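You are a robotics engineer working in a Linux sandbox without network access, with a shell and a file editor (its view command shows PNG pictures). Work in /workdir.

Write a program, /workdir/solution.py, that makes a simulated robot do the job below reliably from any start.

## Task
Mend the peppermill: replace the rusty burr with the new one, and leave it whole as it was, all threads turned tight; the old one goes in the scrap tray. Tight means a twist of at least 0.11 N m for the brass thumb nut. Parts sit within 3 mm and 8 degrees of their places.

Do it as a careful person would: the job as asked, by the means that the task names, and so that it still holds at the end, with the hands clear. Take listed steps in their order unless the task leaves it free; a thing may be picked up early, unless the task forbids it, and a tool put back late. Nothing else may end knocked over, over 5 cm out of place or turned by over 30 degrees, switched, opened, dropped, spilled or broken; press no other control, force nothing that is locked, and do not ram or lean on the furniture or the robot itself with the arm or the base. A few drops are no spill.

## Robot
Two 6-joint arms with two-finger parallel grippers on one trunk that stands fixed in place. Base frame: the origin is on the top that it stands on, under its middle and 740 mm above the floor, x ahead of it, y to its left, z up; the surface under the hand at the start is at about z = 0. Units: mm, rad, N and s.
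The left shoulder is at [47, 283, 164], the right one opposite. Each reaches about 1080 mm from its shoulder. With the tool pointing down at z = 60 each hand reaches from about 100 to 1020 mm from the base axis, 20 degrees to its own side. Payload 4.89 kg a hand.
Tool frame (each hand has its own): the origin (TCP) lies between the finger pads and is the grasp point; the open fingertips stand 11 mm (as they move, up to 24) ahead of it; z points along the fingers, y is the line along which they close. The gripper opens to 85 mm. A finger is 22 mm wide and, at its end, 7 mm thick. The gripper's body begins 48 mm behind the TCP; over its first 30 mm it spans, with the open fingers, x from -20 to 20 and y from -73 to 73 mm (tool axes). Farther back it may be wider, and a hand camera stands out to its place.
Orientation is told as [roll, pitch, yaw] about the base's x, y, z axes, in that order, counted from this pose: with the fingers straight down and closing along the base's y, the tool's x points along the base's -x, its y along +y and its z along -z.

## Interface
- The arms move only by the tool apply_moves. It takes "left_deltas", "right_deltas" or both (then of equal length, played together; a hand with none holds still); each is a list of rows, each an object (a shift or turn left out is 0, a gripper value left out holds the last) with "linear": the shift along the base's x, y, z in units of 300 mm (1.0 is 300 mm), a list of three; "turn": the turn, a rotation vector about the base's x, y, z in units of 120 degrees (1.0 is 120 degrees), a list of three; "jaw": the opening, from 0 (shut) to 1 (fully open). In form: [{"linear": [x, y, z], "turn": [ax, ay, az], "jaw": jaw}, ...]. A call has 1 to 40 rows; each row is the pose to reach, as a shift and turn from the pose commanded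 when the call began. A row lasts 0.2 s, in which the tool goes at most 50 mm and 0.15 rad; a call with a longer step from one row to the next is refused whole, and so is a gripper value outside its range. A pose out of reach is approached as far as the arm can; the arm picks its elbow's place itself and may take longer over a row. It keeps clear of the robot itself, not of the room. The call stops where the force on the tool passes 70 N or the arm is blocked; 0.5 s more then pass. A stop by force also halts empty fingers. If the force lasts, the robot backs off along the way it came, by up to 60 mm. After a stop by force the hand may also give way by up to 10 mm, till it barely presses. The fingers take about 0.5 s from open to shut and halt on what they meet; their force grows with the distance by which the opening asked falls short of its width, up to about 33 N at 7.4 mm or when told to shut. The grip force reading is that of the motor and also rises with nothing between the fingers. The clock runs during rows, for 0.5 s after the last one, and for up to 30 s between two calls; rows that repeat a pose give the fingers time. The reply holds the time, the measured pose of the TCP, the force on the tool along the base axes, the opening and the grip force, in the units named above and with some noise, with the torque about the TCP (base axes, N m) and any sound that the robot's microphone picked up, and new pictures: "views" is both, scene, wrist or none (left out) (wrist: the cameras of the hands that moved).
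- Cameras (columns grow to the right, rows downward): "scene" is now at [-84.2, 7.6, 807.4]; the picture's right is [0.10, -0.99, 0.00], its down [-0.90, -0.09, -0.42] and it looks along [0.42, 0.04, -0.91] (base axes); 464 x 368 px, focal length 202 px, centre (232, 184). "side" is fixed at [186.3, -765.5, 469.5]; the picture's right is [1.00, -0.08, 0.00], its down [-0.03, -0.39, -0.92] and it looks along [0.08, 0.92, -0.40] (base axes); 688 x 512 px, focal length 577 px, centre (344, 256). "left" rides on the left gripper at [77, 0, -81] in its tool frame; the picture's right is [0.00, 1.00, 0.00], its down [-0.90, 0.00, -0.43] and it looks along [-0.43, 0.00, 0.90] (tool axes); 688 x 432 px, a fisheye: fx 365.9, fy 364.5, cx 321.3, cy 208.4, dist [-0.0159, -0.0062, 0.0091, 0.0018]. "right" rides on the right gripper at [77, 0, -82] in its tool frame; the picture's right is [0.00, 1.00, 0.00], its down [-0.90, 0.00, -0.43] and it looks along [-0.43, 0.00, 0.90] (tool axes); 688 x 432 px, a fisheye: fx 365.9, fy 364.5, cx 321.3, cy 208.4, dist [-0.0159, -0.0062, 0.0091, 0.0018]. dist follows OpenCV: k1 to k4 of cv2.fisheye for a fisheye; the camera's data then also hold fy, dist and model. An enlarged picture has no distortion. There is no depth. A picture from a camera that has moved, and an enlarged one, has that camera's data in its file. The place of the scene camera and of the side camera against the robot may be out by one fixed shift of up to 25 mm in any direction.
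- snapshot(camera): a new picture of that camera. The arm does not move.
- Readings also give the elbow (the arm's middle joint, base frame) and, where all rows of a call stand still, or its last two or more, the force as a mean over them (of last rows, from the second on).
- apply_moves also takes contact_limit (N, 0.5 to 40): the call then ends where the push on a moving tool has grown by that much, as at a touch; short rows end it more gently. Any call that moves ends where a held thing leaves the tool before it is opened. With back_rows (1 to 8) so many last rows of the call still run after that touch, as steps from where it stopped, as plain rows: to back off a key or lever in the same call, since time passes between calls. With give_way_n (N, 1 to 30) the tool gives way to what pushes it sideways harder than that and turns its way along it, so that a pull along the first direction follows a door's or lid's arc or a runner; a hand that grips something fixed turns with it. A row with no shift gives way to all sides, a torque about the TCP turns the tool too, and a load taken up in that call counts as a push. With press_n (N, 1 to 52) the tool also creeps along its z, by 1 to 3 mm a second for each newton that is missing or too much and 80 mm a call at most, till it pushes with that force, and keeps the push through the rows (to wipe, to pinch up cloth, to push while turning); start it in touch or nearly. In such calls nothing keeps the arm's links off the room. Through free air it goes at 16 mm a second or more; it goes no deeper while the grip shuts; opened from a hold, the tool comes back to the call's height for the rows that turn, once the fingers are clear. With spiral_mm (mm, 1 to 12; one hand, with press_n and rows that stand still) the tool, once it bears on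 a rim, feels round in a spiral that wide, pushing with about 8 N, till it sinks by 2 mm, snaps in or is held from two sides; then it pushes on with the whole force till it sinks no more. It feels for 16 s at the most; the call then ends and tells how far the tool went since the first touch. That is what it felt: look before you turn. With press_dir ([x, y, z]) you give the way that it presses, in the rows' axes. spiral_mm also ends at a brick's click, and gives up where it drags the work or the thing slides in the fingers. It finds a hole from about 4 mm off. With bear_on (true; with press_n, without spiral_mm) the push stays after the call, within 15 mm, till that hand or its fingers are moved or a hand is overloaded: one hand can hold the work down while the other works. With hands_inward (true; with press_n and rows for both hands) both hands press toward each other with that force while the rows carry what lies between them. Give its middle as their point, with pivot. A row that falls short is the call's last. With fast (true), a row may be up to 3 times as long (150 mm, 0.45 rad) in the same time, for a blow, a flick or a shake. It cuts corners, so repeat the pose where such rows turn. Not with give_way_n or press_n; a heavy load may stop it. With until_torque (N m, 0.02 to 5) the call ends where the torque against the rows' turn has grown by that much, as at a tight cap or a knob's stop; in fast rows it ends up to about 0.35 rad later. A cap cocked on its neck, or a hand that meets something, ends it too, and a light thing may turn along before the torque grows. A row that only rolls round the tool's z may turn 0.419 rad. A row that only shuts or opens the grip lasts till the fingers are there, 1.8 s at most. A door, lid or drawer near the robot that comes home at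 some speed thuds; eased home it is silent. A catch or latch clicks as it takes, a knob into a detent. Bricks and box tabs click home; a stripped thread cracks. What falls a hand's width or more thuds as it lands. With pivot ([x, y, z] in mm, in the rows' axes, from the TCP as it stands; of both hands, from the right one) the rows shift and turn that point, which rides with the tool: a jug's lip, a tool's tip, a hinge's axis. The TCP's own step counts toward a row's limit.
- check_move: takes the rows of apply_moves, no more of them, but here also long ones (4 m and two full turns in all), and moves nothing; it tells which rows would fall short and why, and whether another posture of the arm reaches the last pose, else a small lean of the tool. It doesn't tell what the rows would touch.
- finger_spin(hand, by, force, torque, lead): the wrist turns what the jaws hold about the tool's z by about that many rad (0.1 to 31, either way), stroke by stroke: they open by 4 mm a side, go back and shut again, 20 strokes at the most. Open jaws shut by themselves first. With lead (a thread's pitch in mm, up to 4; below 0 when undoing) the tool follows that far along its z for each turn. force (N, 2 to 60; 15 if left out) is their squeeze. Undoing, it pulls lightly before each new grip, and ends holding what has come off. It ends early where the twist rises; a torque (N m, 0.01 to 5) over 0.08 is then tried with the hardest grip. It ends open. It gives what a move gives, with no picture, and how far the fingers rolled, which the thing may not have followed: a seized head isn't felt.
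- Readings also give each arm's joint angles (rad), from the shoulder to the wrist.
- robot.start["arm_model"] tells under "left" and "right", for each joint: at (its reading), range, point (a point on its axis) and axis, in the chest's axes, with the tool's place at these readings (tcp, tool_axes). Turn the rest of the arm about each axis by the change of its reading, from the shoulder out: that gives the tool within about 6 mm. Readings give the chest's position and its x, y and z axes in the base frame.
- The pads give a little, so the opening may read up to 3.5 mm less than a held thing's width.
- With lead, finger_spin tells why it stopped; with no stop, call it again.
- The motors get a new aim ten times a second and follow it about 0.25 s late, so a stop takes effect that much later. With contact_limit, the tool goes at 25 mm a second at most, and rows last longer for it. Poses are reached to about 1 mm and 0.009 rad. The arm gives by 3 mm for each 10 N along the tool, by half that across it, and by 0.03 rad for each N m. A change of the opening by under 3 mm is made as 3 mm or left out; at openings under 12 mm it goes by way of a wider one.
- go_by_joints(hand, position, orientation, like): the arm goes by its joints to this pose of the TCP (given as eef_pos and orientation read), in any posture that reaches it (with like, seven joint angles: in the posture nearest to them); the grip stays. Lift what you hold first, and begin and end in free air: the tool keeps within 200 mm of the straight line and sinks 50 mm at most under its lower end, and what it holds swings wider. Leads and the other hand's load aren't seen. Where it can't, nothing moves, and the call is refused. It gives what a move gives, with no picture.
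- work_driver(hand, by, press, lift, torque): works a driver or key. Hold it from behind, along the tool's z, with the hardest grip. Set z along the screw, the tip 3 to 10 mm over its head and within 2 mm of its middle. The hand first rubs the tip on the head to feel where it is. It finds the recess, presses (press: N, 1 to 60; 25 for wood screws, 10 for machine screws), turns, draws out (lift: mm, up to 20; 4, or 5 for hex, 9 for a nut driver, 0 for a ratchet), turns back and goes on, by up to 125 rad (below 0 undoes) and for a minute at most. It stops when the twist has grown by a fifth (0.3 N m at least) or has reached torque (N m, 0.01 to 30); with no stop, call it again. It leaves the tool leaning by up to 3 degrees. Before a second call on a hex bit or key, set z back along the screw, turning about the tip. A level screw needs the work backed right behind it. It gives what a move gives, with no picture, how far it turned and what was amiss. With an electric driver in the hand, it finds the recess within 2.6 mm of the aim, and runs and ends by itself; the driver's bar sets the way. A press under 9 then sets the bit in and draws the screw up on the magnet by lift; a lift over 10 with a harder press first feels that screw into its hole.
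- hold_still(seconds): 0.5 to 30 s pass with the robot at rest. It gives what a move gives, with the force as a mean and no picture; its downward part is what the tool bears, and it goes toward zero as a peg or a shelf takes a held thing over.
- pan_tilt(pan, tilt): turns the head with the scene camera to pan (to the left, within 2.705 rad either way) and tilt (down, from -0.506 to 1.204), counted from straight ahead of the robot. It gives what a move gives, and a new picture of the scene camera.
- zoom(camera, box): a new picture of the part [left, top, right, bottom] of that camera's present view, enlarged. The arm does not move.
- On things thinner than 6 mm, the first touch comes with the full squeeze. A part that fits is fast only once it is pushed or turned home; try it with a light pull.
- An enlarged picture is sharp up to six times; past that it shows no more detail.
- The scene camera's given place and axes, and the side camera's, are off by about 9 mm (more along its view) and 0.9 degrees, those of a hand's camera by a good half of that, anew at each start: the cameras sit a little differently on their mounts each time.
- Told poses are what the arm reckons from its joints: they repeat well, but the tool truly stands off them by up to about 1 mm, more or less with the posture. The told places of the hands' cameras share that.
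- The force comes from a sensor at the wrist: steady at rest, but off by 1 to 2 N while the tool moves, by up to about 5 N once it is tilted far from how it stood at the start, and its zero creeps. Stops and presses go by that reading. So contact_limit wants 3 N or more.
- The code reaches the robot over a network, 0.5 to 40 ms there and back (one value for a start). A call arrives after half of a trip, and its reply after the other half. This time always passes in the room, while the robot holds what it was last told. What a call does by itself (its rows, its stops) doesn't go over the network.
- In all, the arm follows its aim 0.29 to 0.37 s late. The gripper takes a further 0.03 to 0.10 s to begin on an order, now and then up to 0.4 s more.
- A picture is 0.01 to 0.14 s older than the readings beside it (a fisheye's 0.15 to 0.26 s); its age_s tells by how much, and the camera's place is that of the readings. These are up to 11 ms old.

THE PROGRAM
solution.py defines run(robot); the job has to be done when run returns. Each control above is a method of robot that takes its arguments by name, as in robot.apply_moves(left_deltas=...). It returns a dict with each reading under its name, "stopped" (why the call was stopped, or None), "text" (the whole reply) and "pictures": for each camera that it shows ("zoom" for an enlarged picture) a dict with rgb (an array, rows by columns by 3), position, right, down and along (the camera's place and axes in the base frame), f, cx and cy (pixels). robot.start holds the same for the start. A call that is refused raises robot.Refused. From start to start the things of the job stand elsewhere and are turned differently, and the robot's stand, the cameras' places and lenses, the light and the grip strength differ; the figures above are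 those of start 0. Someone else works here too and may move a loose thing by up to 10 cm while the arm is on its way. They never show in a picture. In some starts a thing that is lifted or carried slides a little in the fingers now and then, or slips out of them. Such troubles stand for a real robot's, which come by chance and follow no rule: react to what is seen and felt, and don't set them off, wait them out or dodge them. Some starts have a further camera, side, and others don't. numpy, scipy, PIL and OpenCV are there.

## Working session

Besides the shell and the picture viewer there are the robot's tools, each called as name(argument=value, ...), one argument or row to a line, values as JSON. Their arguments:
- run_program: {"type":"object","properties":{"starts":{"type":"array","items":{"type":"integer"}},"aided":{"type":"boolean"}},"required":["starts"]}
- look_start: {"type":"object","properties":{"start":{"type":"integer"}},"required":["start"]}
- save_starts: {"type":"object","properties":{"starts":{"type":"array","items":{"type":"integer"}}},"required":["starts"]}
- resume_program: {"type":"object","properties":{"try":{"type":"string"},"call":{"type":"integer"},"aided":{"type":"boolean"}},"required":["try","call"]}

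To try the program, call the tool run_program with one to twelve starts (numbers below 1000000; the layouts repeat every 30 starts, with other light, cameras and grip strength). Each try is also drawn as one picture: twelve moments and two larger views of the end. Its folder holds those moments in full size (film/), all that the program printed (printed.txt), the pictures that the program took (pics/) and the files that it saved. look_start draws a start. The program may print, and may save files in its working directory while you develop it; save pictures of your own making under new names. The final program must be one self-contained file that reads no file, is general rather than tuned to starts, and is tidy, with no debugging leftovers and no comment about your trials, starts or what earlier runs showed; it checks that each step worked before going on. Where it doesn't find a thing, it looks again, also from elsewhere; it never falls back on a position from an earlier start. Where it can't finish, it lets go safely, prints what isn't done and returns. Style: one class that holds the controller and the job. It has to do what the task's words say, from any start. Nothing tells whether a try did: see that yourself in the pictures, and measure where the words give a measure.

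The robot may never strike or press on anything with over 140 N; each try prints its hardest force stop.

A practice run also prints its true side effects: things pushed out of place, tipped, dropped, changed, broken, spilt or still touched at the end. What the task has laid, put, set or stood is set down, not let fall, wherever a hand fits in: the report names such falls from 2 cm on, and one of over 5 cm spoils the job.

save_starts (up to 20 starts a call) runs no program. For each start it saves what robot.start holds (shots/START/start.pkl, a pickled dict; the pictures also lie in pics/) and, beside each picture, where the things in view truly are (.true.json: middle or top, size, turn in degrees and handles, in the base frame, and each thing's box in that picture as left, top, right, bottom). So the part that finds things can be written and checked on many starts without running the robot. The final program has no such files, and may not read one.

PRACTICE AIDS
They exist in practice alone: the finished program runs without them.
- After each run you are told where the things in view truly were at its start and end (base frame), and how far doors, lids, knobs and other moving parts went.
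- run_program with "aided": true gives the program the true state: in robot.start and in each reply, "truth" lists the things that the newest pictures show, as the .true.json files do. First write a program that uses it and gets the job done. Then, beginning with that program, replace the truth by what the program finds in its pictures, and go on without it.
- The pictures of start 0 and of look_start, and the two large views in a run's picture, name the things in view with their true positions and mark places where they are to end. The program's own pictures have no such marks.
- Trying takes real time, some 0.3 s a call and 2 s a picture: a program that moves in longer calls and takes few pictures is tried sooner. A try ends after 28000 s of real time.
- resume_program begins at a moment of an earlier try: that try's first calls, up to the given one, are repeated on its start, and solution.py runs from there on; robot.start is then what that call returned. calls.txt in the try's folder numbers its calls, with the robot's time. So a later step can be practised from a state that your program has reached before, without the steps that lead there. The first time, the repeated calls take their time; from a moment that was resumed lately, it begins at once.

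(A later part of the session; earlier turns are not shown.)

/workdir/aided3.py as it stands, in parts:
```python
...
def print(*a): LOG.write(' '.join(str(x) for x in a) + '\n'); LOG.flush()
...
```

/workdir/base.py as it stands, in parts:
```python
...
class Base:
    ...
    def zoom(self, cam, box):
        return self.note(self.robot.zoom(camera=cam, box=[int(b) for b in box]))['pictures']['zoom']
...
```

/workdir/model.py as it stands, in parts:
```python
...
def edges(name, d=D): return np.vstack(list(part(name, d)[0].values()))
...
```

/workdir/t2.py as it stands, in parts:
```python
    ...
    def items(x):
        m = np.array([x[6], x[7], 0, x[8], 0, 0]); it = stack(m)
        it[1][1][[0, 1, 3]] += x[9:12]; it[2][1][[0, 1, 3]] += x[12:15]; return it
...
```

View /workdir/v/a.png

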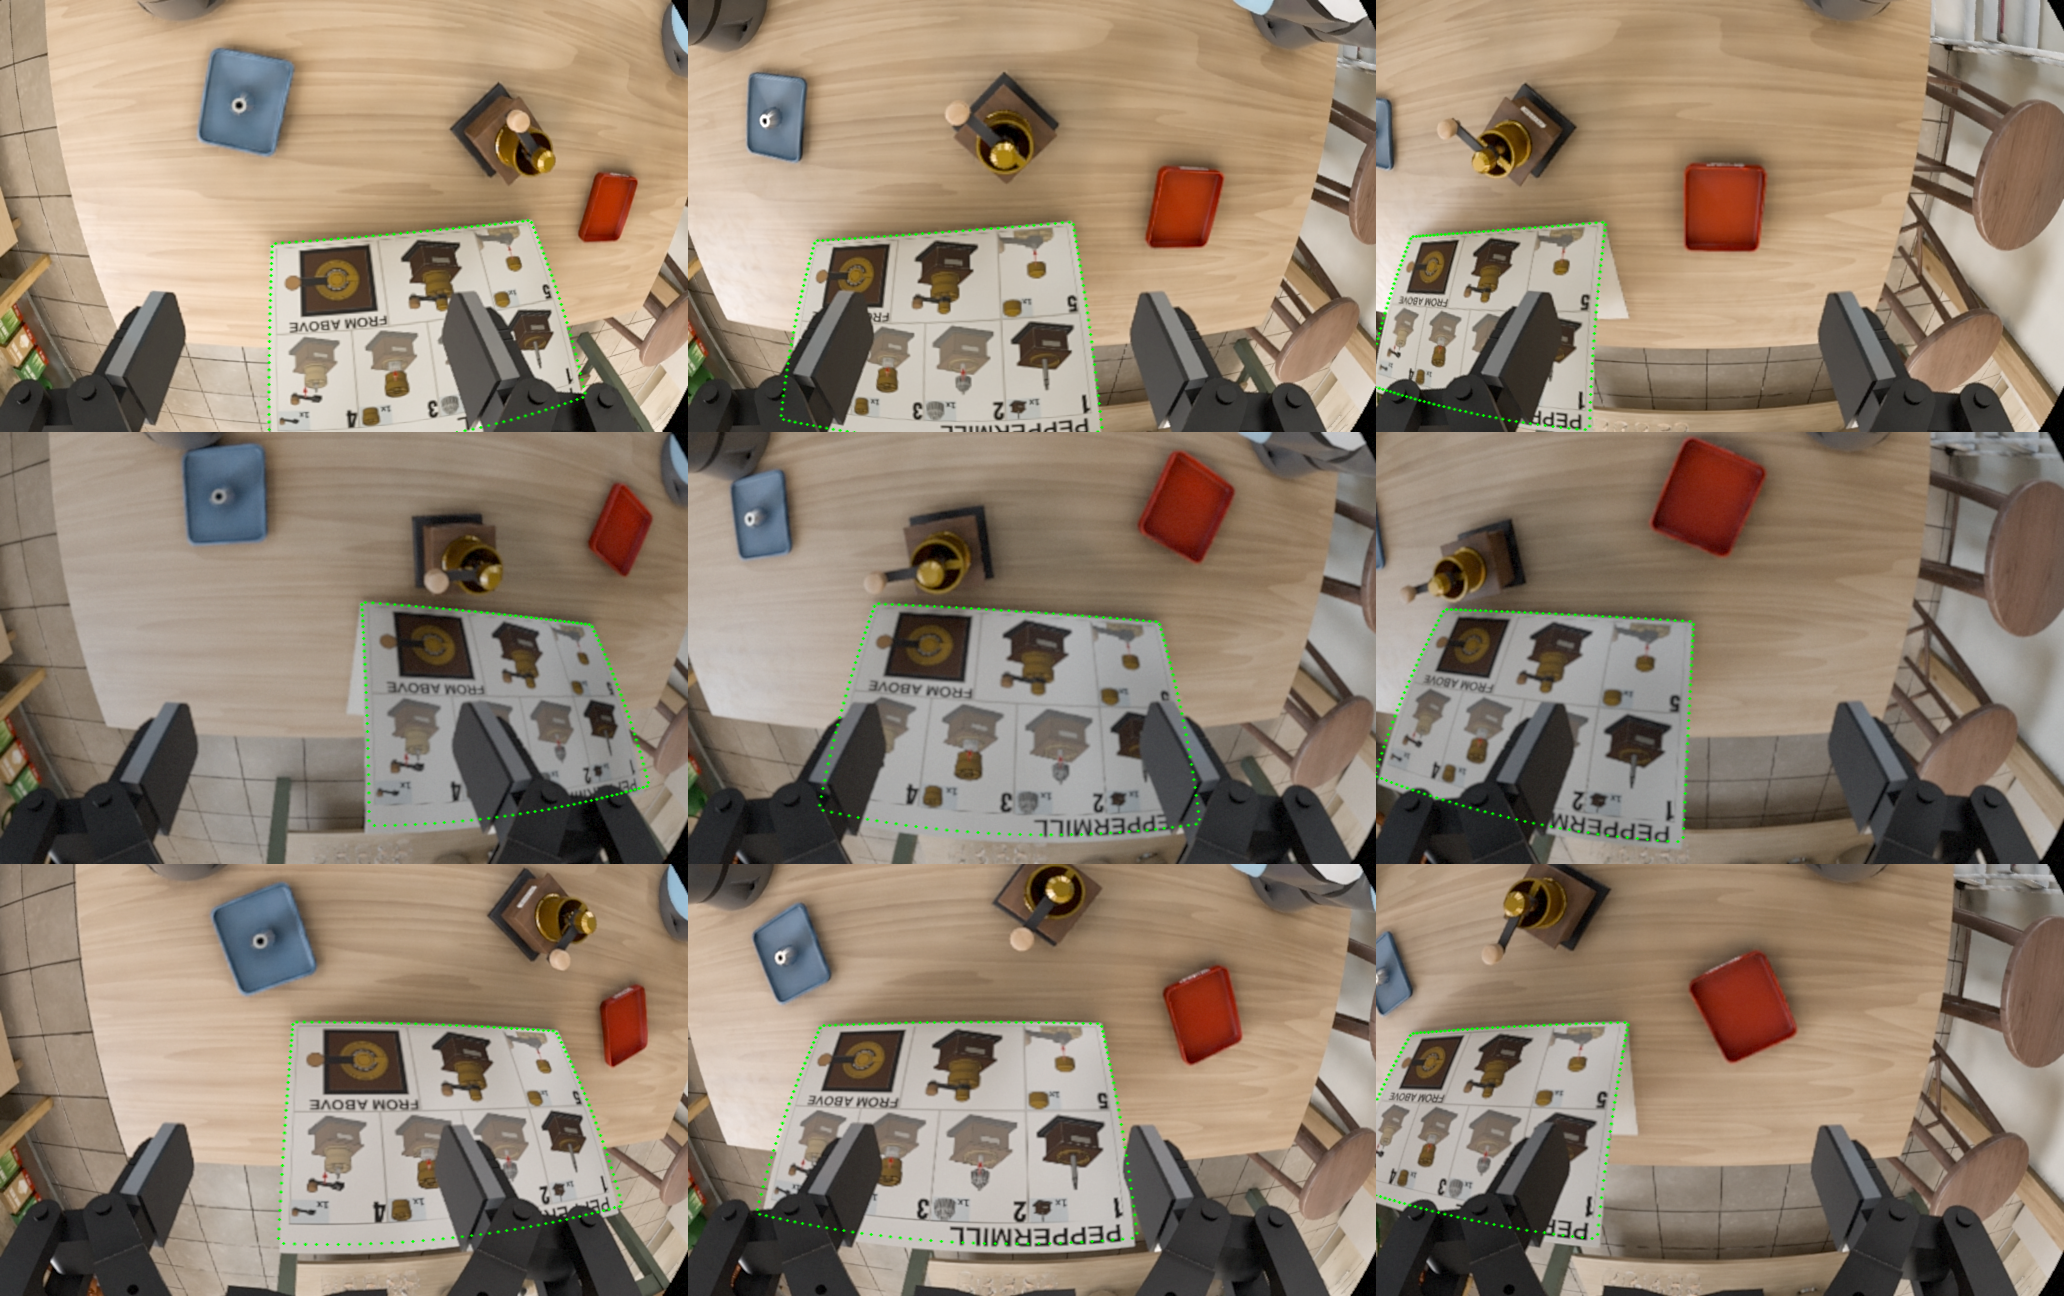

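```bash
cd /workdir; grep -n -B1 -A14 "until_torque" aided.py | cut -c1-200 | head -40; tail -22 runs/013_start4/printed.txt | cut -c1-170; tail -3 runs/013_start4/calls.txt | cut -c1-200; grep -n "until_torque" runs/013_start4/calls.txt | cut -c1-60
```

```text
214-            room = self.r['right_joint angles'][6]; a = 2.9 - room
215:            if k < 5: r = self.roll(-a, 0.3, dz=-a / 6.28, until_torque=0.1); self.brief('screw')
216-            else:
217-                for j in range(2):
218:                    r = self.roll(-a / 2, 0.08, dz=-a / 12.56, until_torque=0.1); self.brief('screw slow')
219-                    if r['stopped']: break
220-            if r['stopped']:
221-                for j in range(6):
222-                    self.roll(-0.03, 0.015); self.brief('tight')
223-                done = True; break
224-            z -= a / 6.28
225-            self.jaw(36); self.roll(5.8); self.settle(m + z * Z, tool_rot(pn + 2.9), 0.8); self.jaw(0)
226-        self.jaw(40); self.move(m + 230 * Z); self.snap(); self.T('end', 'brass thumb nut', 'mill crank', 'brass hopper', 'peppermill body')
227-def run(robot):
228-    try: Job(robot).run()
229-    except Lost as e: print('LOST', e)
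aim t 292.1 [361.9, -201.7, 168.2] [0.0, -0.002, 1.157] F [0.6, -0.1, -0.3] M [0.02, 0.07, 0.01] gap 23.9 38.7 
ins t 293.8 [362.2, -202.0, 159.4] [0.0, -0.002, 1.157] F [0.9, 0.4, 0.5] M [-0.05, 0.06, 0.0] gap 23.9 38.4 stopped in row 5 (right hand): the force on the tool changed
screw t 297.8 [361.6, -201.9, 158.6] [0.0, 0.001, -2.644] F [0.4, 0.4, 0.3] M [-0.04, 0.09, 0.02] gap 23.9 39.1 
screw t 308.3 [361.9, -201.9, 157.7] [0.003, 0.0, -2.642] F [0.3, 0.0, 0.1] M [0.03, 0.05, 0.01] gap 23.9 38.6 
screw t 320.0 [362.0, -202.1, 157.0] [0.0, 0.0, -2.637] F [0.4, 0.0, 0.3] M [0.0, 0.07, 0.02] gap 24.4 39.1 
screw t 330.5 [361.8, -201.9, 155.9] [0.005, 0.002, -2.634] F [-0.2, 0.6, 0.2] M [-0.02, 0.02, 0.04] gap 24.4 39.0 
screw t 343.0 [362.2, -201.8, 154.8] [0.003, -0.002, -2.642] F [0.4, 0.2, 0.6] M [-0.02, 0.01, 0.01] gap 24.8 38.2 
screw slow t 357.3 [362.2, -202.0, 154.6] [0.004, -0.002, 0.26] F [0.8, 0.1, 0.1] M [-0.07, 0.13, 0.03] gap 24.8 38.5 
screw slow t 365.4 [362.0, -201.8, 154.4] [0.002, -0.002, -2.637] F [0.2, 0.1, 0.4] M [-0.01, 0.03, 0.02] gap 24.8 39.3 
screw slow t 379.2 [362.3, -201.9, 153.6] [0.003, 0.0, 0.262] F [0.3, 0.0, 0.3] M [-0.06, 0.03, 0.03] gap 24.8 38.7 
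   !! 385.6 [362.0, -202.1, 153.2] 24.8 ['stopped in row 30 (right hand): the torque grew by the amount asked; the commanded pose is now the measured one']
screw slow t 385.6 [362.0, -202.1, 153.2] [0.003, -0.002, -1.906] F [0.8, 0.3, 0.4] M [-0.06, 0.14, -0.08] gap 24.8 39.1 stopped in row 30 (right hand): the torque grew b
tight t 386.7 [362.0, -202.1, 153.2] [0.003, -0.002, -1.916] F [0.5, -0.3, 0.5] M [-0.01, 0.08, 0.12] gap 24.8 39.0 
tight t 387.8 [362.0, -202.0, 153.2] [0.002, -0.002, -1.948] F [0.5, -0.2, 0.3] M [0.0, 0.08, 0.12] gap 24.4 38.7 
tight t 388.8 [362.0, -202.0, 153.2] [0.002, -0.002, -1.979] F [0.5, 0.1, -0.2] M [-0.05, 0.09, 0.03] gap 24.4 39.4 
tight t 389.9 [362.0, -202.0, 153.2] [0.002, -0.001, -2.007] F [0.4, 0.1, 0.0] M [-0.02, 0.03, 0.13] gap 24.4 39.1 
tight t 391.0 [362.0, -202.0, 153.2] [0.002, -0.002, -2.035] F [0.6, 0.1, 0.0] M [-0.03, 0.07, 0.17] gap 24.4 39.1 
tight t 392.1 [362.0, -201.9, 153.2] [0.002, -0.003, -2.066] F [0.6, -0.2, 0.5] M [-0.01, 0.09, 0.19] gap 24.4 39.3 
   T end brass thumb nut ([362.0, -202.0, 136.0], -75.0, 0, [127.0, 146.0])
   T end mill crank ([350.0, -229.0, 130.0], -115.0, 0, [115.0, 145.0])
   T end brass hopper ([363.0, -201.0, 89.0], -114.0, 0, [65.0, 113.0])
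   T end peppermill body ([362.0, -202.0, 69.0], -114.0, 0, [0.0, 137.0])
281 393.1 s apply_moves
282 394.2 s apply_moves
283 394.2 s snapshot
```

```bash
cd /workdir; cat > solution.py <<'E'
import numpy as np
def run(robot):
    def mz(n=5): 
        v = [robot.hold_still(seconds=0.5)['right_moment'][2] for _ in range(n)]
        return v
    print(robot.hold_still(seconds=1)['text'][:700])
    for k in range(22):
        v = mz()
        t = {x['name']: x for x in robot.zoom(camera='right', box=[200, 50, 450, 300])['truth']} if k % 2 == 0 else {}
        r = robot.apply_moves(right_deltas=[{'turn': [0, 0, -0.025 * s / 2.094]} for s in (1, 2)])
        print(k, v, r['right_orientation'][2], r['right_finger_gap'], [(t[n]['yaw'], t[n]['centre']) for n in ('peppermill body', 'brass thumb nut') if n in t], [l for l in r['text'].split('\n') if 'heard' in l])
    robot.apply_moves(right_deltas=[{'jaw': 0.5}]); print(mz(12))
E
```

```text
(no output)
```

resume_program(
  try="013_start4",
  call=280,
  aided=true,
)

```text
start 4: the program ran to its end; ended at 542 s after 157 calls; force stops 0; side effects: none; picture: runs/016_start4/film.png
truly, at the start (base frame, mm): peppermill body middle [362.0, -202.0, 69.0], turned -114.0 degrees; new burr middle [302.0, -407.0, 19.0], turned -102.0 degrees; brass hopper middle [362.0, -202.0, 89.0], turned -114.0 degrees; mill crank middle [349.0, -230.0, 130.0], turned -114.0 degrees; brass thumb nut middle [362.0, -202.0, 137.0], turned -114.0 degrees; rusty burr middle [362.0, -202.0, 79.0], turned -114.0 degrees; mill scrap top [364.0, 186.0, 4.0], turned -62.0 degrees; peppermill leaflet middle [567.0, -105.0, 133.0], turned -90.0 degrees; blue spares tray middle [302.0, -407.0, 6.0], turned -102.0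 degrees; scrap tray middle [364.0, 186.0, 11.0], turned -62.0 degrees
truly, at the end (base frame, mm): peppermill body middle [368.0, -206.0, 69.0], turned -119.0 degrees; new burr middle [368.0, -206.0, 79.0], turned -44.0 degrees; brass hopper middle [367.0, -205.0, 89.0], turned -118.0 degrees; mill crank middle [353.0, -232.0, 130.0], turned -120.0 degrees; brass thumb nut middle [368.0, -206.0, 136.0], turned -90.0 degrees; rusty burr middle [364.0, 186.0, 18.0], turned -76.0 degrees; mill scrap top [364.0, 186.0, 4.0], turned -62.0 degrees; peppermill leaflet middle [567.0, -105.0, 133.0], turned -90.0 degrees; blue spares tray middle [302.0, -407.0, 6.0], turned -102.0 degrees; scrap tray middle [364.0, 186.0, 11.0], turned -62.0 degrees
ce: [0.1, -1.8, -1.7]
left_mean force: [0.26, -1.86, -1.75]
left_moment: [0.24, 0.03, -0.01]
left_finger_gap: 85.3
left_grip_force: 0.0
left_joint angles: [-0.009, -0.016, 0.0, 0.948, 0.934, 1.571, -0.009]
left_elbow: [53.9, 412.9, 589.0]
right_eef_pos: [362.0, -201.9, 153.4]
right_orientation: [0.002, -0.003, -2.068]
right_wrist_force: [0.8, -0.3, 0.1]
right_mean force: [0.69, -0.25, 0.28]
right_moment: [0.02, 0.12, 0.11]
right_finger_gap: 24.4
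right_grip_force: 39.0
right_joint angles: [0.26, -0.236, 0.0, 2.288, 2.053, 1.573, 2.328]
right_elbow: [-38.0, -439.0, 577.2]
chest position: [-0.0, 0.0
0 [0.1, 0.07, 0.05, 0.03, 0.04] -2.11 23.9 [(-114.0, [362.0, -202.0, 69.0]), (-75.0, [362.0, -202.0, 136.0])] []
1 [0.18, 0.14, 0.12, 0.11, 0.08] -2.159 23.9 [] []
2 [0.21, 0.17, 0.15, 0.12, 0.1] -2.21 24.4 [(-114.0, [362.0, -202.0, 69.0]), (-79.0, [362.0, -202.0, 136.0])] []
3 [0.31, 0.25, 0.19, 0.14, 0.13] -2.257 24.4 [] []
4 [0.31, 0.31, 0.2, 0.16, 0.13] -2.309 24.4 [(-115.0, [362.0, -202.0, 69.0]), (-82.0, [362.0, -202.0, 136.0])] []
5 [0.31, 0.31, 0.22, 0.2, 0.17] -2.361 24.4 [] []
6 [0.47, 0.35, 0.21, 0.13, 0.13] -2.407 24.8 [(-115.0, [362.0, -202.0, 69.0]), (-86.0, [362.0, -202.0, 136.0])] []
7 [0.2, 0.18, 0.1, 0.13, 0.1] -2.459 24.8 [] []
8 [0.33, 0.15, 0.22, 0.14, 0.16] -2.515 24.8 [(-115.0, [362.0, -202.0, 69.0]), (-87.0, [362.0, -202.0, 136.0])] []
9 [0.17, 0.21, 0.2, 0.09, 0.06] -2.564 24.8 [] []
10 [0.22, 0.14, 0.11, 0.19, 0.09] -2.612 24.8 [(-115.0, [362.0, -202.0, 69.0]), (-87.0, [362.0, -202.0, 136.0])] []
11 [0.13, 0.16, 0.15, 0.03, 0.03] -2.665 24.8 [] []
12 [0.16, 0.09, 0.06, 0.13, 0.03] -2.719 24.8 [(-115.0, [362.0, -202.0, 69.0]), (-87.0, [362.0, -202.0, 136.0])] []
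13 [0.12, 0.1, -0.01, -0.01, 0.07] -2.77 24.4 [] []
14 [-0.09, -0.02, 0.03, 0.01, -0.13] -2.805 24.4 [(-115.0, [362.0, -202.0, 69.0]), (-87.0, [362.0, -202.0, 136.0])] []
15 [0.07, 0.08, 0.05, 0.02, 0.01] -2.819 24.4 [] []
16 [0.0, 0.0, 0.0, 0.01, 0.0] -2.825 24.4 [(-116.0, [363.0, -203.0, 69.0]), (-88.0, [363.0, -204.0, 137.0])] []
17 [0.04, 0.02, 0.03, 0.03, 0.02] -2.843 23.9 [] []
18 [0.06, 0.05, 0.03, 0.04, 0.04] -2.855 23.9 [(-117.0, [364.0, -206.0, 71.0]), (-89.0, [364.0, -208.0, 139.0])] []
19 [0.05, 0.05, 0.05, 0.06, 0.06] -2.866 23.9 [] []
20 [0.03, 0.04, 0.05, 0.02, 0.02] -2.88 23.9 [(-118.0, [365.0, -209.0, 72.0]), (-89.0, [364.0, -212.0, 140.0])] []
21 [0.05, 0.03, 0.03, 0.03, 0.03] -2.887 23.9 [] []
[-0.01, 0.0, 0.0, 0.0, -0.01, 0.0, -0.01, 0.0, 0.0, -0.01, 0.01, 0.0]
```

Create /workdir/main.py:
```python
"""Mend the peppermill with the right arm and its wrist camera.

Things are found by fitting their outlines to pictures. Poses are 4x4 matrices in the base frame
(mm, rad). A part's origin is the middle of its foot; the crank's arm points along its -x. The hand's
frame is the base frame's when the fingers point down: z runs to the wrist, the camera is at -x.

A setback that another attempt may cure raises InterruptedError; RuntimeError ends the job.
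"""
import cv2
import numpy as np
from numpy.linalg import inv, norm
from scipy.spatial.transform import Rotation

MILL, NUT, CRANK, HOPPER = "mill body", "thumb nut", "crank", "hopper"
OLD_BURR, NEW_BURR = "rusty burr", "new burr"
SCRAP, SPARES, LEAFLET = "scrap tray", "spares tray", "leaflet"

# Per part: width in the jaws, height, foot's height on the mill, fingertips' height above the foot.
WIDTH = {NUT: 24.5, CRANK: 20, HOPPER: 58, OLD_BURR: 31.5, NEW_BURR: 31.5}
HEIGHT = {NUT: 19, CRANK: 30, HOPPER: 48, OLD_BURR: 27, NEW_BURR: 27}
SEAT = {NUT: 127, CRANK: 115, HOPPER: 65, OLD_BURR: 65, NEW_BURR: 65}
TIPS_ABOVE_FOOT = {NUT: 3.2, CRANK: 3.2, HOPPER: 18, OLD_BURR: 6.5, NEW_BURR: 5}
RING_TOP, STUD_TOP, NUT_LOOSE, PITCH = 70.5, 137, 133, 1.0
TRAY_FLOOR = {SCRAP: 4, SPARES: 5}
TRAY_RIM = {SCRAP: 22, SPARES: 12}
TIGHT_AIM, TIGHT_ENOUGH = 0.22, 0.15  # N m; the job asks for 0.11

ARM_AXIS, WRIST_OFFSET = np.array([60.0, -420.0]), 127
ROBOT_FEET = (((60, -420), 290), ((60, 380), 260), ((0, 0), 150))  # places, room to leave round them
LEFT_REST = np.array([470, 290, 580])
TIPS = 23.8  # how far the fingertips reach beyond the TCP at most
CARRY, SURVEY = 220, 400
STROKE = 5.7

# An outline point counts always, or only as the silhouette of a top or a bottom face.
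ALWAYS, TOP, BOTTOM = 0, -1, 1


def frame(x=0.0, y=0.0, z=0.0, yaw=0.0, pitch=0.0, roll=0.0):
    """A pose, or an array of them if the arguments are arrays."""
    values = np.stack(np.broadcast_arrays(x, y, z, yaw, pitch, roll), -1).astype(float)
    flat = values.reshape(-1, 6)
    poses = np.tile(np.eye(4), (len(flat), 1, 1))
    poses[:, :3, :3] = Rotation.from_euler("ZYX", flat[:, 3:]).as_matrix()
    poses[:, :3, 3] = flat[:, :3]
    return poses.reshape(values.shape[:-1] + (4, 4))


def place(pose, points):
    return points @ np.swapaxes(pose[..., :3, :3], -1, -2) + pose[..., None, :3, 3]


def raised(pose, by):
    return frame(z=by) @ pose


def at_height(pose, z):
    return raised(pose, z - pose[2, 3])


def heading(pose):
    return np.arctan2(-pose[0, 1], pose[1, 1])


def wrap(angle):
    return (angle + np.pi) % (2 * np.pi) - np.pi


def span(reach, step):
    count = round(reach / step)
    return np.arange(-count, count + 1) * step


def grid(*axes):
    return np.stack(np.meshgrid(*axes, indexing="ij"), -1).reshape(-1, len(axes))


def neutral_yaw(pose):
    """The hand's yaw at this place when the wrist is in the middle of its range."""
    dx, dy = pose[:2, 3] - ARM_AXIS
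    return np.arctan2(dy, dx) - np.arcsin(min(1, WRIST_OFFSET / np.hypot(dx, dy)))


def path(start, goal, step=40):
    """Poses from start to goal, turning the way that the wrist allows."""
    ends = []
    for pose in (start, goal):
        yaw, pitch, roll = Rotation.from_matrix(pose[:3, :3]).as_euler("ZYX")
        middle = neutral_yaw(pose)
        ends.append(np.r_[pose[:3, 3], middle + wrap(yaw - middle), pitch, roll])
    change = ends[1] - ends[0]
    count = int(np.ceil(max(norm(change[:3]) / step, abs(change[3:]).sum() / 0.13, 1)))
    return frame(*np.linspace(*ends, count + 1)[1:].T)


def circle(radius, z, count, kind=ALWAYS, x=0):
    """Outline points, each a place, a tangent and a kind."""
    angle = (np.arange(count) + 0.5) * 2 * np.pi / count
    c, s, ones = np.cos(angle), np.sin(angle), np.ones(count)
    return np.c_[x + radius * c, radius * s, z * ones, -s, c, 0 * ones, kind * ones]


def line(start, end, count, kind=ALWAYS):
    along = np.subtract(end, start)
    points = start + np.outer((np.arange(count) + 0.5) / count, along)
    return np.c_[points, np.tile([*along / norm(along), kind], (count, 1))]


def strip(x0, x1, half, z, count, kind=ALWAYS):
    return np.r_[line((x0, -half, z), (x1, -half, z), count, kind),
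                 line((x1, half, z), (x0, half, z), count, kind)]


def square(half, z, count, kind=ALWAYS):
    return np.r_[strip(-half, half, half, z, count, kind),
                 line((half, -half, z), (half, half, z), count, kind),
                 line((-half, half, z), (-half, -half, z), count, kind)]


def box(x0, x1, y0, y1, z0, z1):
    return "box", x0, x1, y0, y1, z0, z1


def block(half, z0, z1):
    return box(-half, half, -half, half, z0, z1)


def cone(r0, r1, z0, z1, x=0):
    return "cone", r0, r1, x, 0, z0, z1


def tray(name):
    rim = TRAY_RIM[name]
    return [box(-55, -50, -65, 65, 0, rim), box(50, 55, -65, 65, 0, rim),
            box(-55, 55, -65, -60, 0, rim), box(-55, 55, 60, 65, 0, rim)]


def fingers(gap):
    half = gap / 2
    return [box(-11, 11, half, half + 8, -TIPS, 14), box(-11, 11, -half - 8, -half, -TIPS, 14),
            box(-17, 17, half + 2, half + 30, 10, 48), box(-17, 17, -half - 30, -half - 2, 10, 48)]


def within(points, solids, margin):
    """Which points lie in the solids, these grown by the margin."""
    x, y, z = np.moveaxis(points, -1, 0)
    hit = np.zeros(x.shape, bool)
    for kind, a, b, c, d, z0, z1 in solids:
        if kind == "box":
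            across = (x > a - margin) & (x < b + margin) & (y > c - margin) & (y < d + margin)
        else:
            across = np.hypot(x - c, y - d) < a + (b - a) * np.clip((z - z0) / (z1 - z0), 0, 1) + margin
        hit |= across & (z > z0 - margin) & (z < z1 + margin)
    return hit


def fill(boxes):
    """Points spread through the boxes, a finger's thickness or so apart."""
    return np.vstack([grid(*(np.linspace(low, high, int((high - low) / 12) + 2)
                             for low, high in zip(solid[1::2], solid[2::2]))) for solid in boxes])


def sample(image, pixels):
    flat = pixels.reshape(-1, 2).astype(np.float32)
    rows = np.resize(flat, (len(flat) // 1024 + 1, 1024, 2))
    values = cv2.remap(image, rows, None, cv2.INTER_LINEAR, borderMode=cv2.BORDER_REPLICATE)
    return values.reshape(-1, *image.shape[2:])[:len(flat)].reshape(pixels.shape[:-1] + image.shape[2:])


BURR_OUTLINE = np.r_[circle(5.22, 27, 32), circle(8.99, 27, 40), circle(15.2, 0, 36, BOTTOM)]
OUTLINE = {
    MILL: np.r_[square(43, 63.6, 20, TOP), square(43.25, 62.4, 20, BOTTOM), square(49.8, 8.2, 14, TOP),
                square(50.3, 0.5, 14, BOTTOM), circle(26.6, RING_TOP, 48), circle(31.1, RING_TOP, 48, TOP)],
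    HOPPER: np.r_[circle(28.86, 48, 64), circle(26.28, 48, 64), circle(25.5, 0, 36, BOTTOM),
                  strip(11, 25, 4.1, 47.1, 10), strip(-25, -11, 4.1, 47.1, 10),
                  circle(5.6, 47.9, 16), circle(9.57, 47.9, 24, TOP)],
    NUT: np.r_[circle(7.97, 19, 40), circle(12.58, 15.14, 48), circle(12.35, 0, 48, BOTTOM)],
    CRANK: np.r_[square(9.82, 12, 10, TOP), square(9.71, 0.2, 10, BOTTOM), square(3.73, 12, 5),
                 strip(-56, -12, 6, 9.6, 20, TOP), strip(-56, -12, 6, 6.5, 20, BOTTOM),
                 circle(10.84, 27.76, 36, TOP, -60.1), circle(10.95, 16.45, 36, BOTTOM, -60.1)],
    OLD_BURR: BURR_OUTLINE,
    NEW_BURR: BURR_OUTLINE,
    LEAFLET: np.r_[line((0, -210, 1), (0, 210, 1), 40), line((0, 210, 1), (138, 210, 264), 30),
                   line((0, -210, 1), (138, -210, 264), 30)],
}
BURR_SOLIDS = [cone(15.5, 15.5, 0, 13), cone(15.5, 9, 13, 27)]
SOLIDS = {
    MILL: [block(50, 0, 8), block(38, 8, 62), block(43, 61.5, 64), cone(5, 5, 64, 127), cone(3, 3, 127, STUD_TOP)],
    HOPPER: [cone(25.5, 26.5, 0, 24), cone(26.5, 29, 24, 47.4)],
    NUT: [cone(12.4, 12.4, 0, 15), cone(12.4, 8, 15, 19)],
    CRANK: [block(10, 0, 12), box(-66, -10, -6, 6, 6.3, 10), cone(11, 11, 15.8, 28.2, -60)],
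    OLD_BURR: BURR_SOLIDS,
    NEW_BURR: BURR_SOLIDS,
    SCRAP: tray(SCRAP),
    SPARES: tray(SPARES),
    LEAFLET: [box(max(z / 2 - 2, 0), 195, -210, 210, z, z + 38) for z in range(0, 265, 38)],
}
GRIPPER_BODY = [box(-20, 20, -73, 73, 48, 78), box(-45, 45, -45, 45, 78, 140), box(-100, -45, -30, 30, 60, 110)]

# Points on a part's top face, and the bounds of its red and blue against the table's (log ratios to green).
FACE = {NUT: circle(4, 19, 12), HOPPER: circle(27.6, 48, 24), CRANK: circle(7, 12, 12),
        OLD_BURR: circle(7.1, 27, 12), NEW_BURR: circle(7.1, 27, 12)}
BRASS = (-0.15, 0.45), (-3, -0.35)
COLOUR = {NUT: BRASS, HOPPER: BRASS, CRANK: ((-0.5, 0.05), (0, 0.7)),
          OLD_BURR: ((0.08, 0.6), (-0.5, 0.15)), NEW_BURR: ((-0.4, 0.05), (-0.05, 0.5)),
          SCRAP: ((0.65, 3), (-1, 0.5)), SPARES: ((-1, -0.32), (0.28, 1))}


class MillMender:
    def __init__(self, robot):
        self.robot = robot
        self.state = robot.start
        self.aim = self.hand
        self.lens = self.view(robot.start["pictures"]["right"])
        self.camera_on_hand = inv(self.hand) @ self.lens["camera"]
        self.mount = np.eye(4)
        self.table_colour = None
        self.overview = []
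        self.things = {}
        self.lost = {}
        self.held = None
        self.grip = None

    # The arm

    @property
    def hand(self):
        return frame(*self.state["right_eef_pos"], *self.state["right_orientation"][::-1])

    @property
    def gap(self):
        return self.state["right_finger_gap"]

    def rows(self, poses):
        turns = Rotation.from_matrix(poses[:, :3, :3] @ self.aim[:3, :3].T).as_rotvec()
        return [{"linear": list((pose[:3, 3] - self.aim[:3, 3]) / 300), "turn": list(turn / np.radians(120))}
                for pose, turn in zip(poses, turns)]

    def command(self, rows, goal, **options):
        """Plays the rows, and returns why they were stopped, if they were."""
        self.state = self.robot.apply_moves(right_deltas=rows, **options)
        stopped = self.state["stopped"]
        self.aim = self.hand if stopped or "press_n" in options else goal
        self.check_grip("left the tool" in (stopped or ""))
        return stopped

    def rest(self):
        self.state = self.robot.hold_still(seconds=0.6)
        self.check_grip(False)

    def check_grip(self, gone):
        if self.held and (gone or self.gap < 0.6 * WIDTH[self.held]):
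            name, self.held = self.held, None
            self.lost[name] = self.hand @ self.grip
            raise InterruptedError(f"the {name} slipped out of the fingers")

    def follow(self, poses, **options):
        for first in range(0, len(poses), 22):
            part = poses[first:first + 22]
            if self.command(self.rows(part), part[-1], **options):
                return True
        return False

    def move(self, *goals, step=40):
        """Goes through free air by way of the goals."""
        legs = zip((self.aim,) + goals, goals)
        if self.follow(np.concatenate([path(start, goal, step) for start, goal in legs])):
            raise InterruptedError("the arm was stopped on its way")
        for _ in range(2):
            if norm((self.hand - goals[-1])[:3, 3]) < 3 and norm((self.hand - goals[-1])[:3, :3]) < 0.05:
                return
            self.aim = self.hand
            self.follow(path(self.aim, goals[-1], 10), contact_limit=10)
        self.aim = self.hand
        raise InterruptedError("the arm fell short")

    def feel(self, goal, step=3, force=4):
        """Goes slowly, and tells whether a touch ended the move."""
        return self.follow(path(self.aim, goal, step), contact_limit=force)

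    def settle(self, goal, tolerance=0.35):
        """Comes at the goal anew from above till the hand stands right over it."""
        for _ in range(5):
            if norm((self.hand - goal)[:2, 3]) < tolerance:
                return
            self.follow(np.array([raised(goal, 3), goal]))

    def jaws(self, gap):
        self.command([{"jaw": min(gap / 85, 1)}], self.aim)

    def twist(self, angle, rise=0.0, rate=0.4, **options):
        """Rolls the upright hand about its own axis."""
        shares = np.linspace(0, 1, int(np.ceil(abs(angle) / rate)) + 1)[1:]
        rows = [{"linear": [0, 0, rise * share / 300], "turn": [0, 0, angle * share / np.radians(120)]}
                for share in shares]
        return self.command(rows, self.aim @ frame(z=rise, yaw=angle), **options)

    def is_clear(self, poses, gap, margin, ignore=()):
        """Whether the hand, with what it holds, keeps off the known things at these poses."""
        points = fill(fingers(gap) + GRIPPER_BODY)
        if self.held:
            points = np.r_[points, place(self.grip, OUTLINE[self.held][::3, :3])]
        points = place(poses, points).reshape(-1, 3)
        return not any(within(place(inv(pose), points), SOLIDS[name], margin).any()
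                       for name, pose in self.resting().items() if name not in ignore)

    def route(self, goal):
        """Up, across at the lowest height that is clear, and down."""
        for z in (CARRY, 280, 340, SURVEY):
            up, over = at_height(self.aim, max(z, self.aim[2, 3])), at_height(goal, max(z, goal[2, 3]))
            if self.is_clear(path(up, over, 20), 85, 12):
                break
        return up, over, goal

    def travel(self, goal):
        self.move(*self.route(goal))

    def can_reach(self, goal):
        up, over, _ = self.route(goal)
        across = path(up, over, 300)
        poses = np.concatenate([[up], across[::-4][::-1], path(over, goal, 50)])
        return "every row" in self.robot.check_move(right_deltas=self.rows(poses))["text"]

    def choose(self, options, gap, ignore=()):
        """The first of these hand poses that can be lowered into, or None."""
        for margin in (10, 3):
            for hand in options:
                if abs(wrap(heading(hand) - neutral_yaw(hand))) > 2.9:
                    continue
                descent = frame(z=np.arange(0, 200, 15)) @ hand
                if self.is_clear(descent, gap, margin, ignore) and self.can_reach(hand):
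                    return hand
        return None

    # Pictures

    @staticmethod
    def view(picture):
        camera = np.eye(4)
        camera[:3] = np.transpose([picture[key] for key in ("right", "down", "along", "position")])
        image = cv2.GaussianBlur(np.log(np.asarray(picture["rgb"], np.float32) + 14), (0, 0), 1)
        return {"camera": camera, "image": image, "size": np.array(image.shape[1::-1]), "directions": {},
                "focal": np.array([picture["f"], picture.get("fy", picture["f"])]),
                "centre": np.array([picture["cx"], picture["cy"]]),
                "fisheye": picture["dist"] if picture.get("model") == "fisheye" else None}

    def note(self, picture):
        return dict(self.view(picture), hand=self.hand, gap=self.gap)

    def snapshot(self):
        self.rest()
        return self.note(self.robot.snapshot(camera="right")["pictures"]["right"])

    def zoom(self, name, pose, margin):
        """An enlarged picture of a thing at this pose and of so many mm around it."""
        self.rest()
        points = place(pose, OUTLINE[name][::3, :3])
        points = (points[:, None] + grid([-margin, margin], [-margin, margin], [0])).reshape(-1, 3)
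        pixels = self.project(dict(self.lens, camera=self.hand @ self.camera_on_hand), points)
        low, high, size = pixels.min(0), pixels.max(0), self.lens["size"]
        half = int(np.clip((high - low).max() / 2, 60, size.min() / 2))
        u, v = np.clip((low + high) / 2, half, size - half).astype(int).tolist()
        reply = self.robot.zoom(camera="right", box=[u - half, v - half, u + half, v + half])
        return self.note(reply["pictures"]["zoom"])

    def project(self, picture, points, mount=None):
        camera = picture["camera"] @ (self.mount if mount is None else mount)
        local = (points - camera[:3, 3]) @ camera[:3, :3]
        if picture["fisheye"] is None:
            factor = 1 / np.maximum(local[..., 2], 1)
        else:
            radius = np.hypot(local[..., 0], local[..., 1]) + 1e-9
            angle = np.arctan2(radius, local[..., 2])
            factor = angle * np.polyval([*picture["fisheye"][::-1], 1], angle ** 2) / radius
        return picture["centre"] + picture["focal"] * local[..., :2] * factor[..., None]

    def edges_in(self, picture, poses, outline, mount=None):
        """The pixels of outline points, and the outline's normals there."""
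        pixels = self.project(picture, place(poses, outline[:, :3]), mount)
        along = self.project(picture, place(poses, outline[:, :3] + 0.1 * outline[:, 3:6]), mount) - pixels
        return pixels, along[..., ::-1] * [1, -1] / (norm(along, axis=-1, keepdims=True) + 1e-9)

    @staticmethod
    def in_frame(picture, pixels):
        return ((pixels > 3) & (pixels < picture["size"] - 4)).all(-1)

    @staticmethod
    def pixels_per_mm(picture, pose):
        return picture["focal"][0] / norm((picture["camera"] - pose)[:3, 3])

    def resting(self):
        return {name: pose for name, pose in self.things.items() if name != self.held and name not in self.lost}

    def visible(self, picture, name, poses):
        """The points of a thing's outline that nothing hides, with the things at these poses."""
        pose, outline = poses[name], OUTLINE[name]
        eye = (picture["camera"] @ self.mount)[:3, 3]
        sight = place(inv(pose), eye) - outline[:, :3]
        outward = sight[:, 0] * outline[:, 4] - sight[:, 1] * outline[:, 3]
        points = place(pose, outline[:, :3])
        keep = (outward * np.sign(sight[:, 2]) * outline[:, 6] >= 0) & self.in_frame(picture, self.project(picture, points))
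        toward = (eye - points[keep]) / norm(eye - points[keep], axis=1, keepdims=True)
        rays = points[keep, None] + toward[:, None] * np.arange(1, 170, 1.5)[:, None]
        scene = {**self.resting(), **({self.held: picture["hand"] @ self.grip} if self.held else {}), **poses}
        blockers = [(scene[other], SOLIDS[other]) for other in scene
                    if other in FACE or other == MILL if norm((scene[other] - pose)[:2, 3]) < 150]
        hidden = np.zeros(len(rays), bool)
        for where, solids in blockers + [(picture["hand"], fingers(picture["gap"]))]:
            hidden |= within(place(inv(where), rays), solids, -0.7).any(1)
        return outline[keep][~hidden]

    def colour_matches(self, name, picture, points):
        """Which of the points show the colour of this thing."""
        pixels = self.project(picture, points)
        red, green, blue = np.moveaxis(sample(picture["image"], pixels) - self.table_colour, -1, 0)
        (red0, red1), (blue0, blue1) = COLOUR[name]
        return ((red0 < red - green) & (red - green < red1) & (blue0 < blue - green) & (blue - green < blue1)
                & self.in_frame(picture, pixels))

    def agreement(self, picture, outline, poses, blur):
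        """For each pose, how well the picture's edges, blurred by so many mm, run along the outline."""
        blur = round(max(blur * self.pixels_per_mm(picture, poses[len(poses) // 2]), 1))
        if blur not in picture["directions"]:
            dx, dy = (cv2.Sobel(picture["image"], cv2.CV_32F, *order) / 8 for order in ((1, 0), (0, 1)))
            xx, yy, xy = (dx * dx).sum(2), (dy * dy).sum(2), (dx * dy).sum(2)
            doubled = np.dstack([xx - yy, 2 * xy]) / (xx + yy + 0.04 ** 2)[..., None]
            picture["directions"][blur] = cv2.GaussianBlur(doubled, (0, 0), blur)
        scores = []
        for first in range(0, len(poses), 2000):
            pixels, normals = self.edges_in(picture, poses[first:first + 2000], outline)
            field, nx, ny = sample(picture["directions"][blur], pixels), normals[..., 0], normals[..., 1]
            along = field[..., 0] * (nx * nx - ny * ny) + field[..., 1] * 2 * nx * ny
            scores.append((along * self.in_frame(picture, pixels)).sum(1) / max(len(outline), 1))
        return np.concatenate(scores)

    def sweep(self, picture, poses, about, shifts, blur):
        """Tries the things, as one body, at all these shifts in the frame about; returns the best motion."""
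        pieces = []
        for name, pose in poses.items():
            outline, local = self.visible(picture, name, poses), inv(about) @ pose
            pieces.append(np.c_[place(local, outline[:, :3]), outline[:, 3:6] @ local[:3, :3].T])
        outline = np.vstack(pieces)
        trials = about @ frame(*shifts.T)
        scores = self.agreement(picture, outline[::len(outline) // 130 + 1], trials, blur)
        return trials[scores.argmax()] @ inv(about)

    @staticmethod
    def nearest_edges(picture, pixels, normals, reach):
        """How far along each normal the best edge within reach lies, in pixels, and a weight for it."""
        steps = np.arange(-np.ceil(reach) - 1.5, np.ceil(reach) + 2)
        probes = pixels[:, None] + steps[:, None] * normals[:, None]
        beside = normals[:, None, ::-1] * [-1.5, 1.5]
        profile = sum(sample(picture["image"], probes + side * beside) for side in (-1, 0, 1)) / 3
        slope, offsets = norm(np.diff(profile, axis=1), axis=2), steps[1:-2] + 0.5
        before, here, after = slope[:, :-2], slope[:, 1:-1], slope[:, 2:]
        peaks = np.where((here >= before) & (here >= after), here, 0)
        best = np.arange(len(pixels)), np.argmax(np.sqrt(peaks) * np.exp(-(offsets / reach) ** 2), axis=1)
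        bend = np.minimum(before[best] - 2 * here[best] + after[best], -1e-6)
        fraction = np.clip((before[best] - after[best]) / bend / 2, -0.5, 0.5)
        return offsets[best[1]] + fraction, np.minimum(peaks[best] / 0.06, 1) ** 2

    def adjust(self, pictures, scene, spread, values, reaches=(1.2, 0.8, 0.5, 0.4)):
        """Draws outlines onto the pictures' edges.

        scene(values) gives the camera's mount and the things' poses; spread tells how far from zero
        each value is likely to be. Returns the values and, for the worst picture, the share of
        outline points that lie on an edge.
        """
        for reach in reaches:
            mount, poses = scene(values)
            nudged = [scene(values + 1e-3 * nudge) for nudge in np.diag(spread)]
            slopes, errors, weights, sources = [], [], [], []
            for index, picture in enumerate(pictures):
                for name, pose in poses.items():
                    outline, scale = self.visible(picture, name, poses), self.pixels_per_mm(picture, pose)
                    pixels, normals = self.edges_in(picture, pose, outline, mount)
                    offsets, weight = self.nearest_edges(picture, pixels, normals, max(reach * scale, 2.5))
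                    moved = [self.project(picture, place(other[name], outline[:, :3]), other_mount)
                             for other_mount, other in nudged]
                    slopes.append(((np.array(moved) - pixels) * normals).sum(2).T / (1e-3 * scale))
                    errors.append(offsets / scale)
                    weights.append(weight)
                    sources.append(np.full(len(outline), index))
            slopes, errors, weights, sources = map(np.concatenate, (slopes, errors, weights, sources))
            change = np.zeros(len(values))
            for _ in range(4):
                trust = 3 * weights / (1 + ((errors - slopes @ change) / (reach / 2)) ** 2) ** 2
                change = np.linalg.solve(slopes.T @ (slopes * trust[:, None]) + np.eye(len(values)),
                                         slopes.T @ (trust * errors) - values / spread)
            values = values + change * spread
        on_edge = weights * (abs(errors - slopes @ change) < 0.3)
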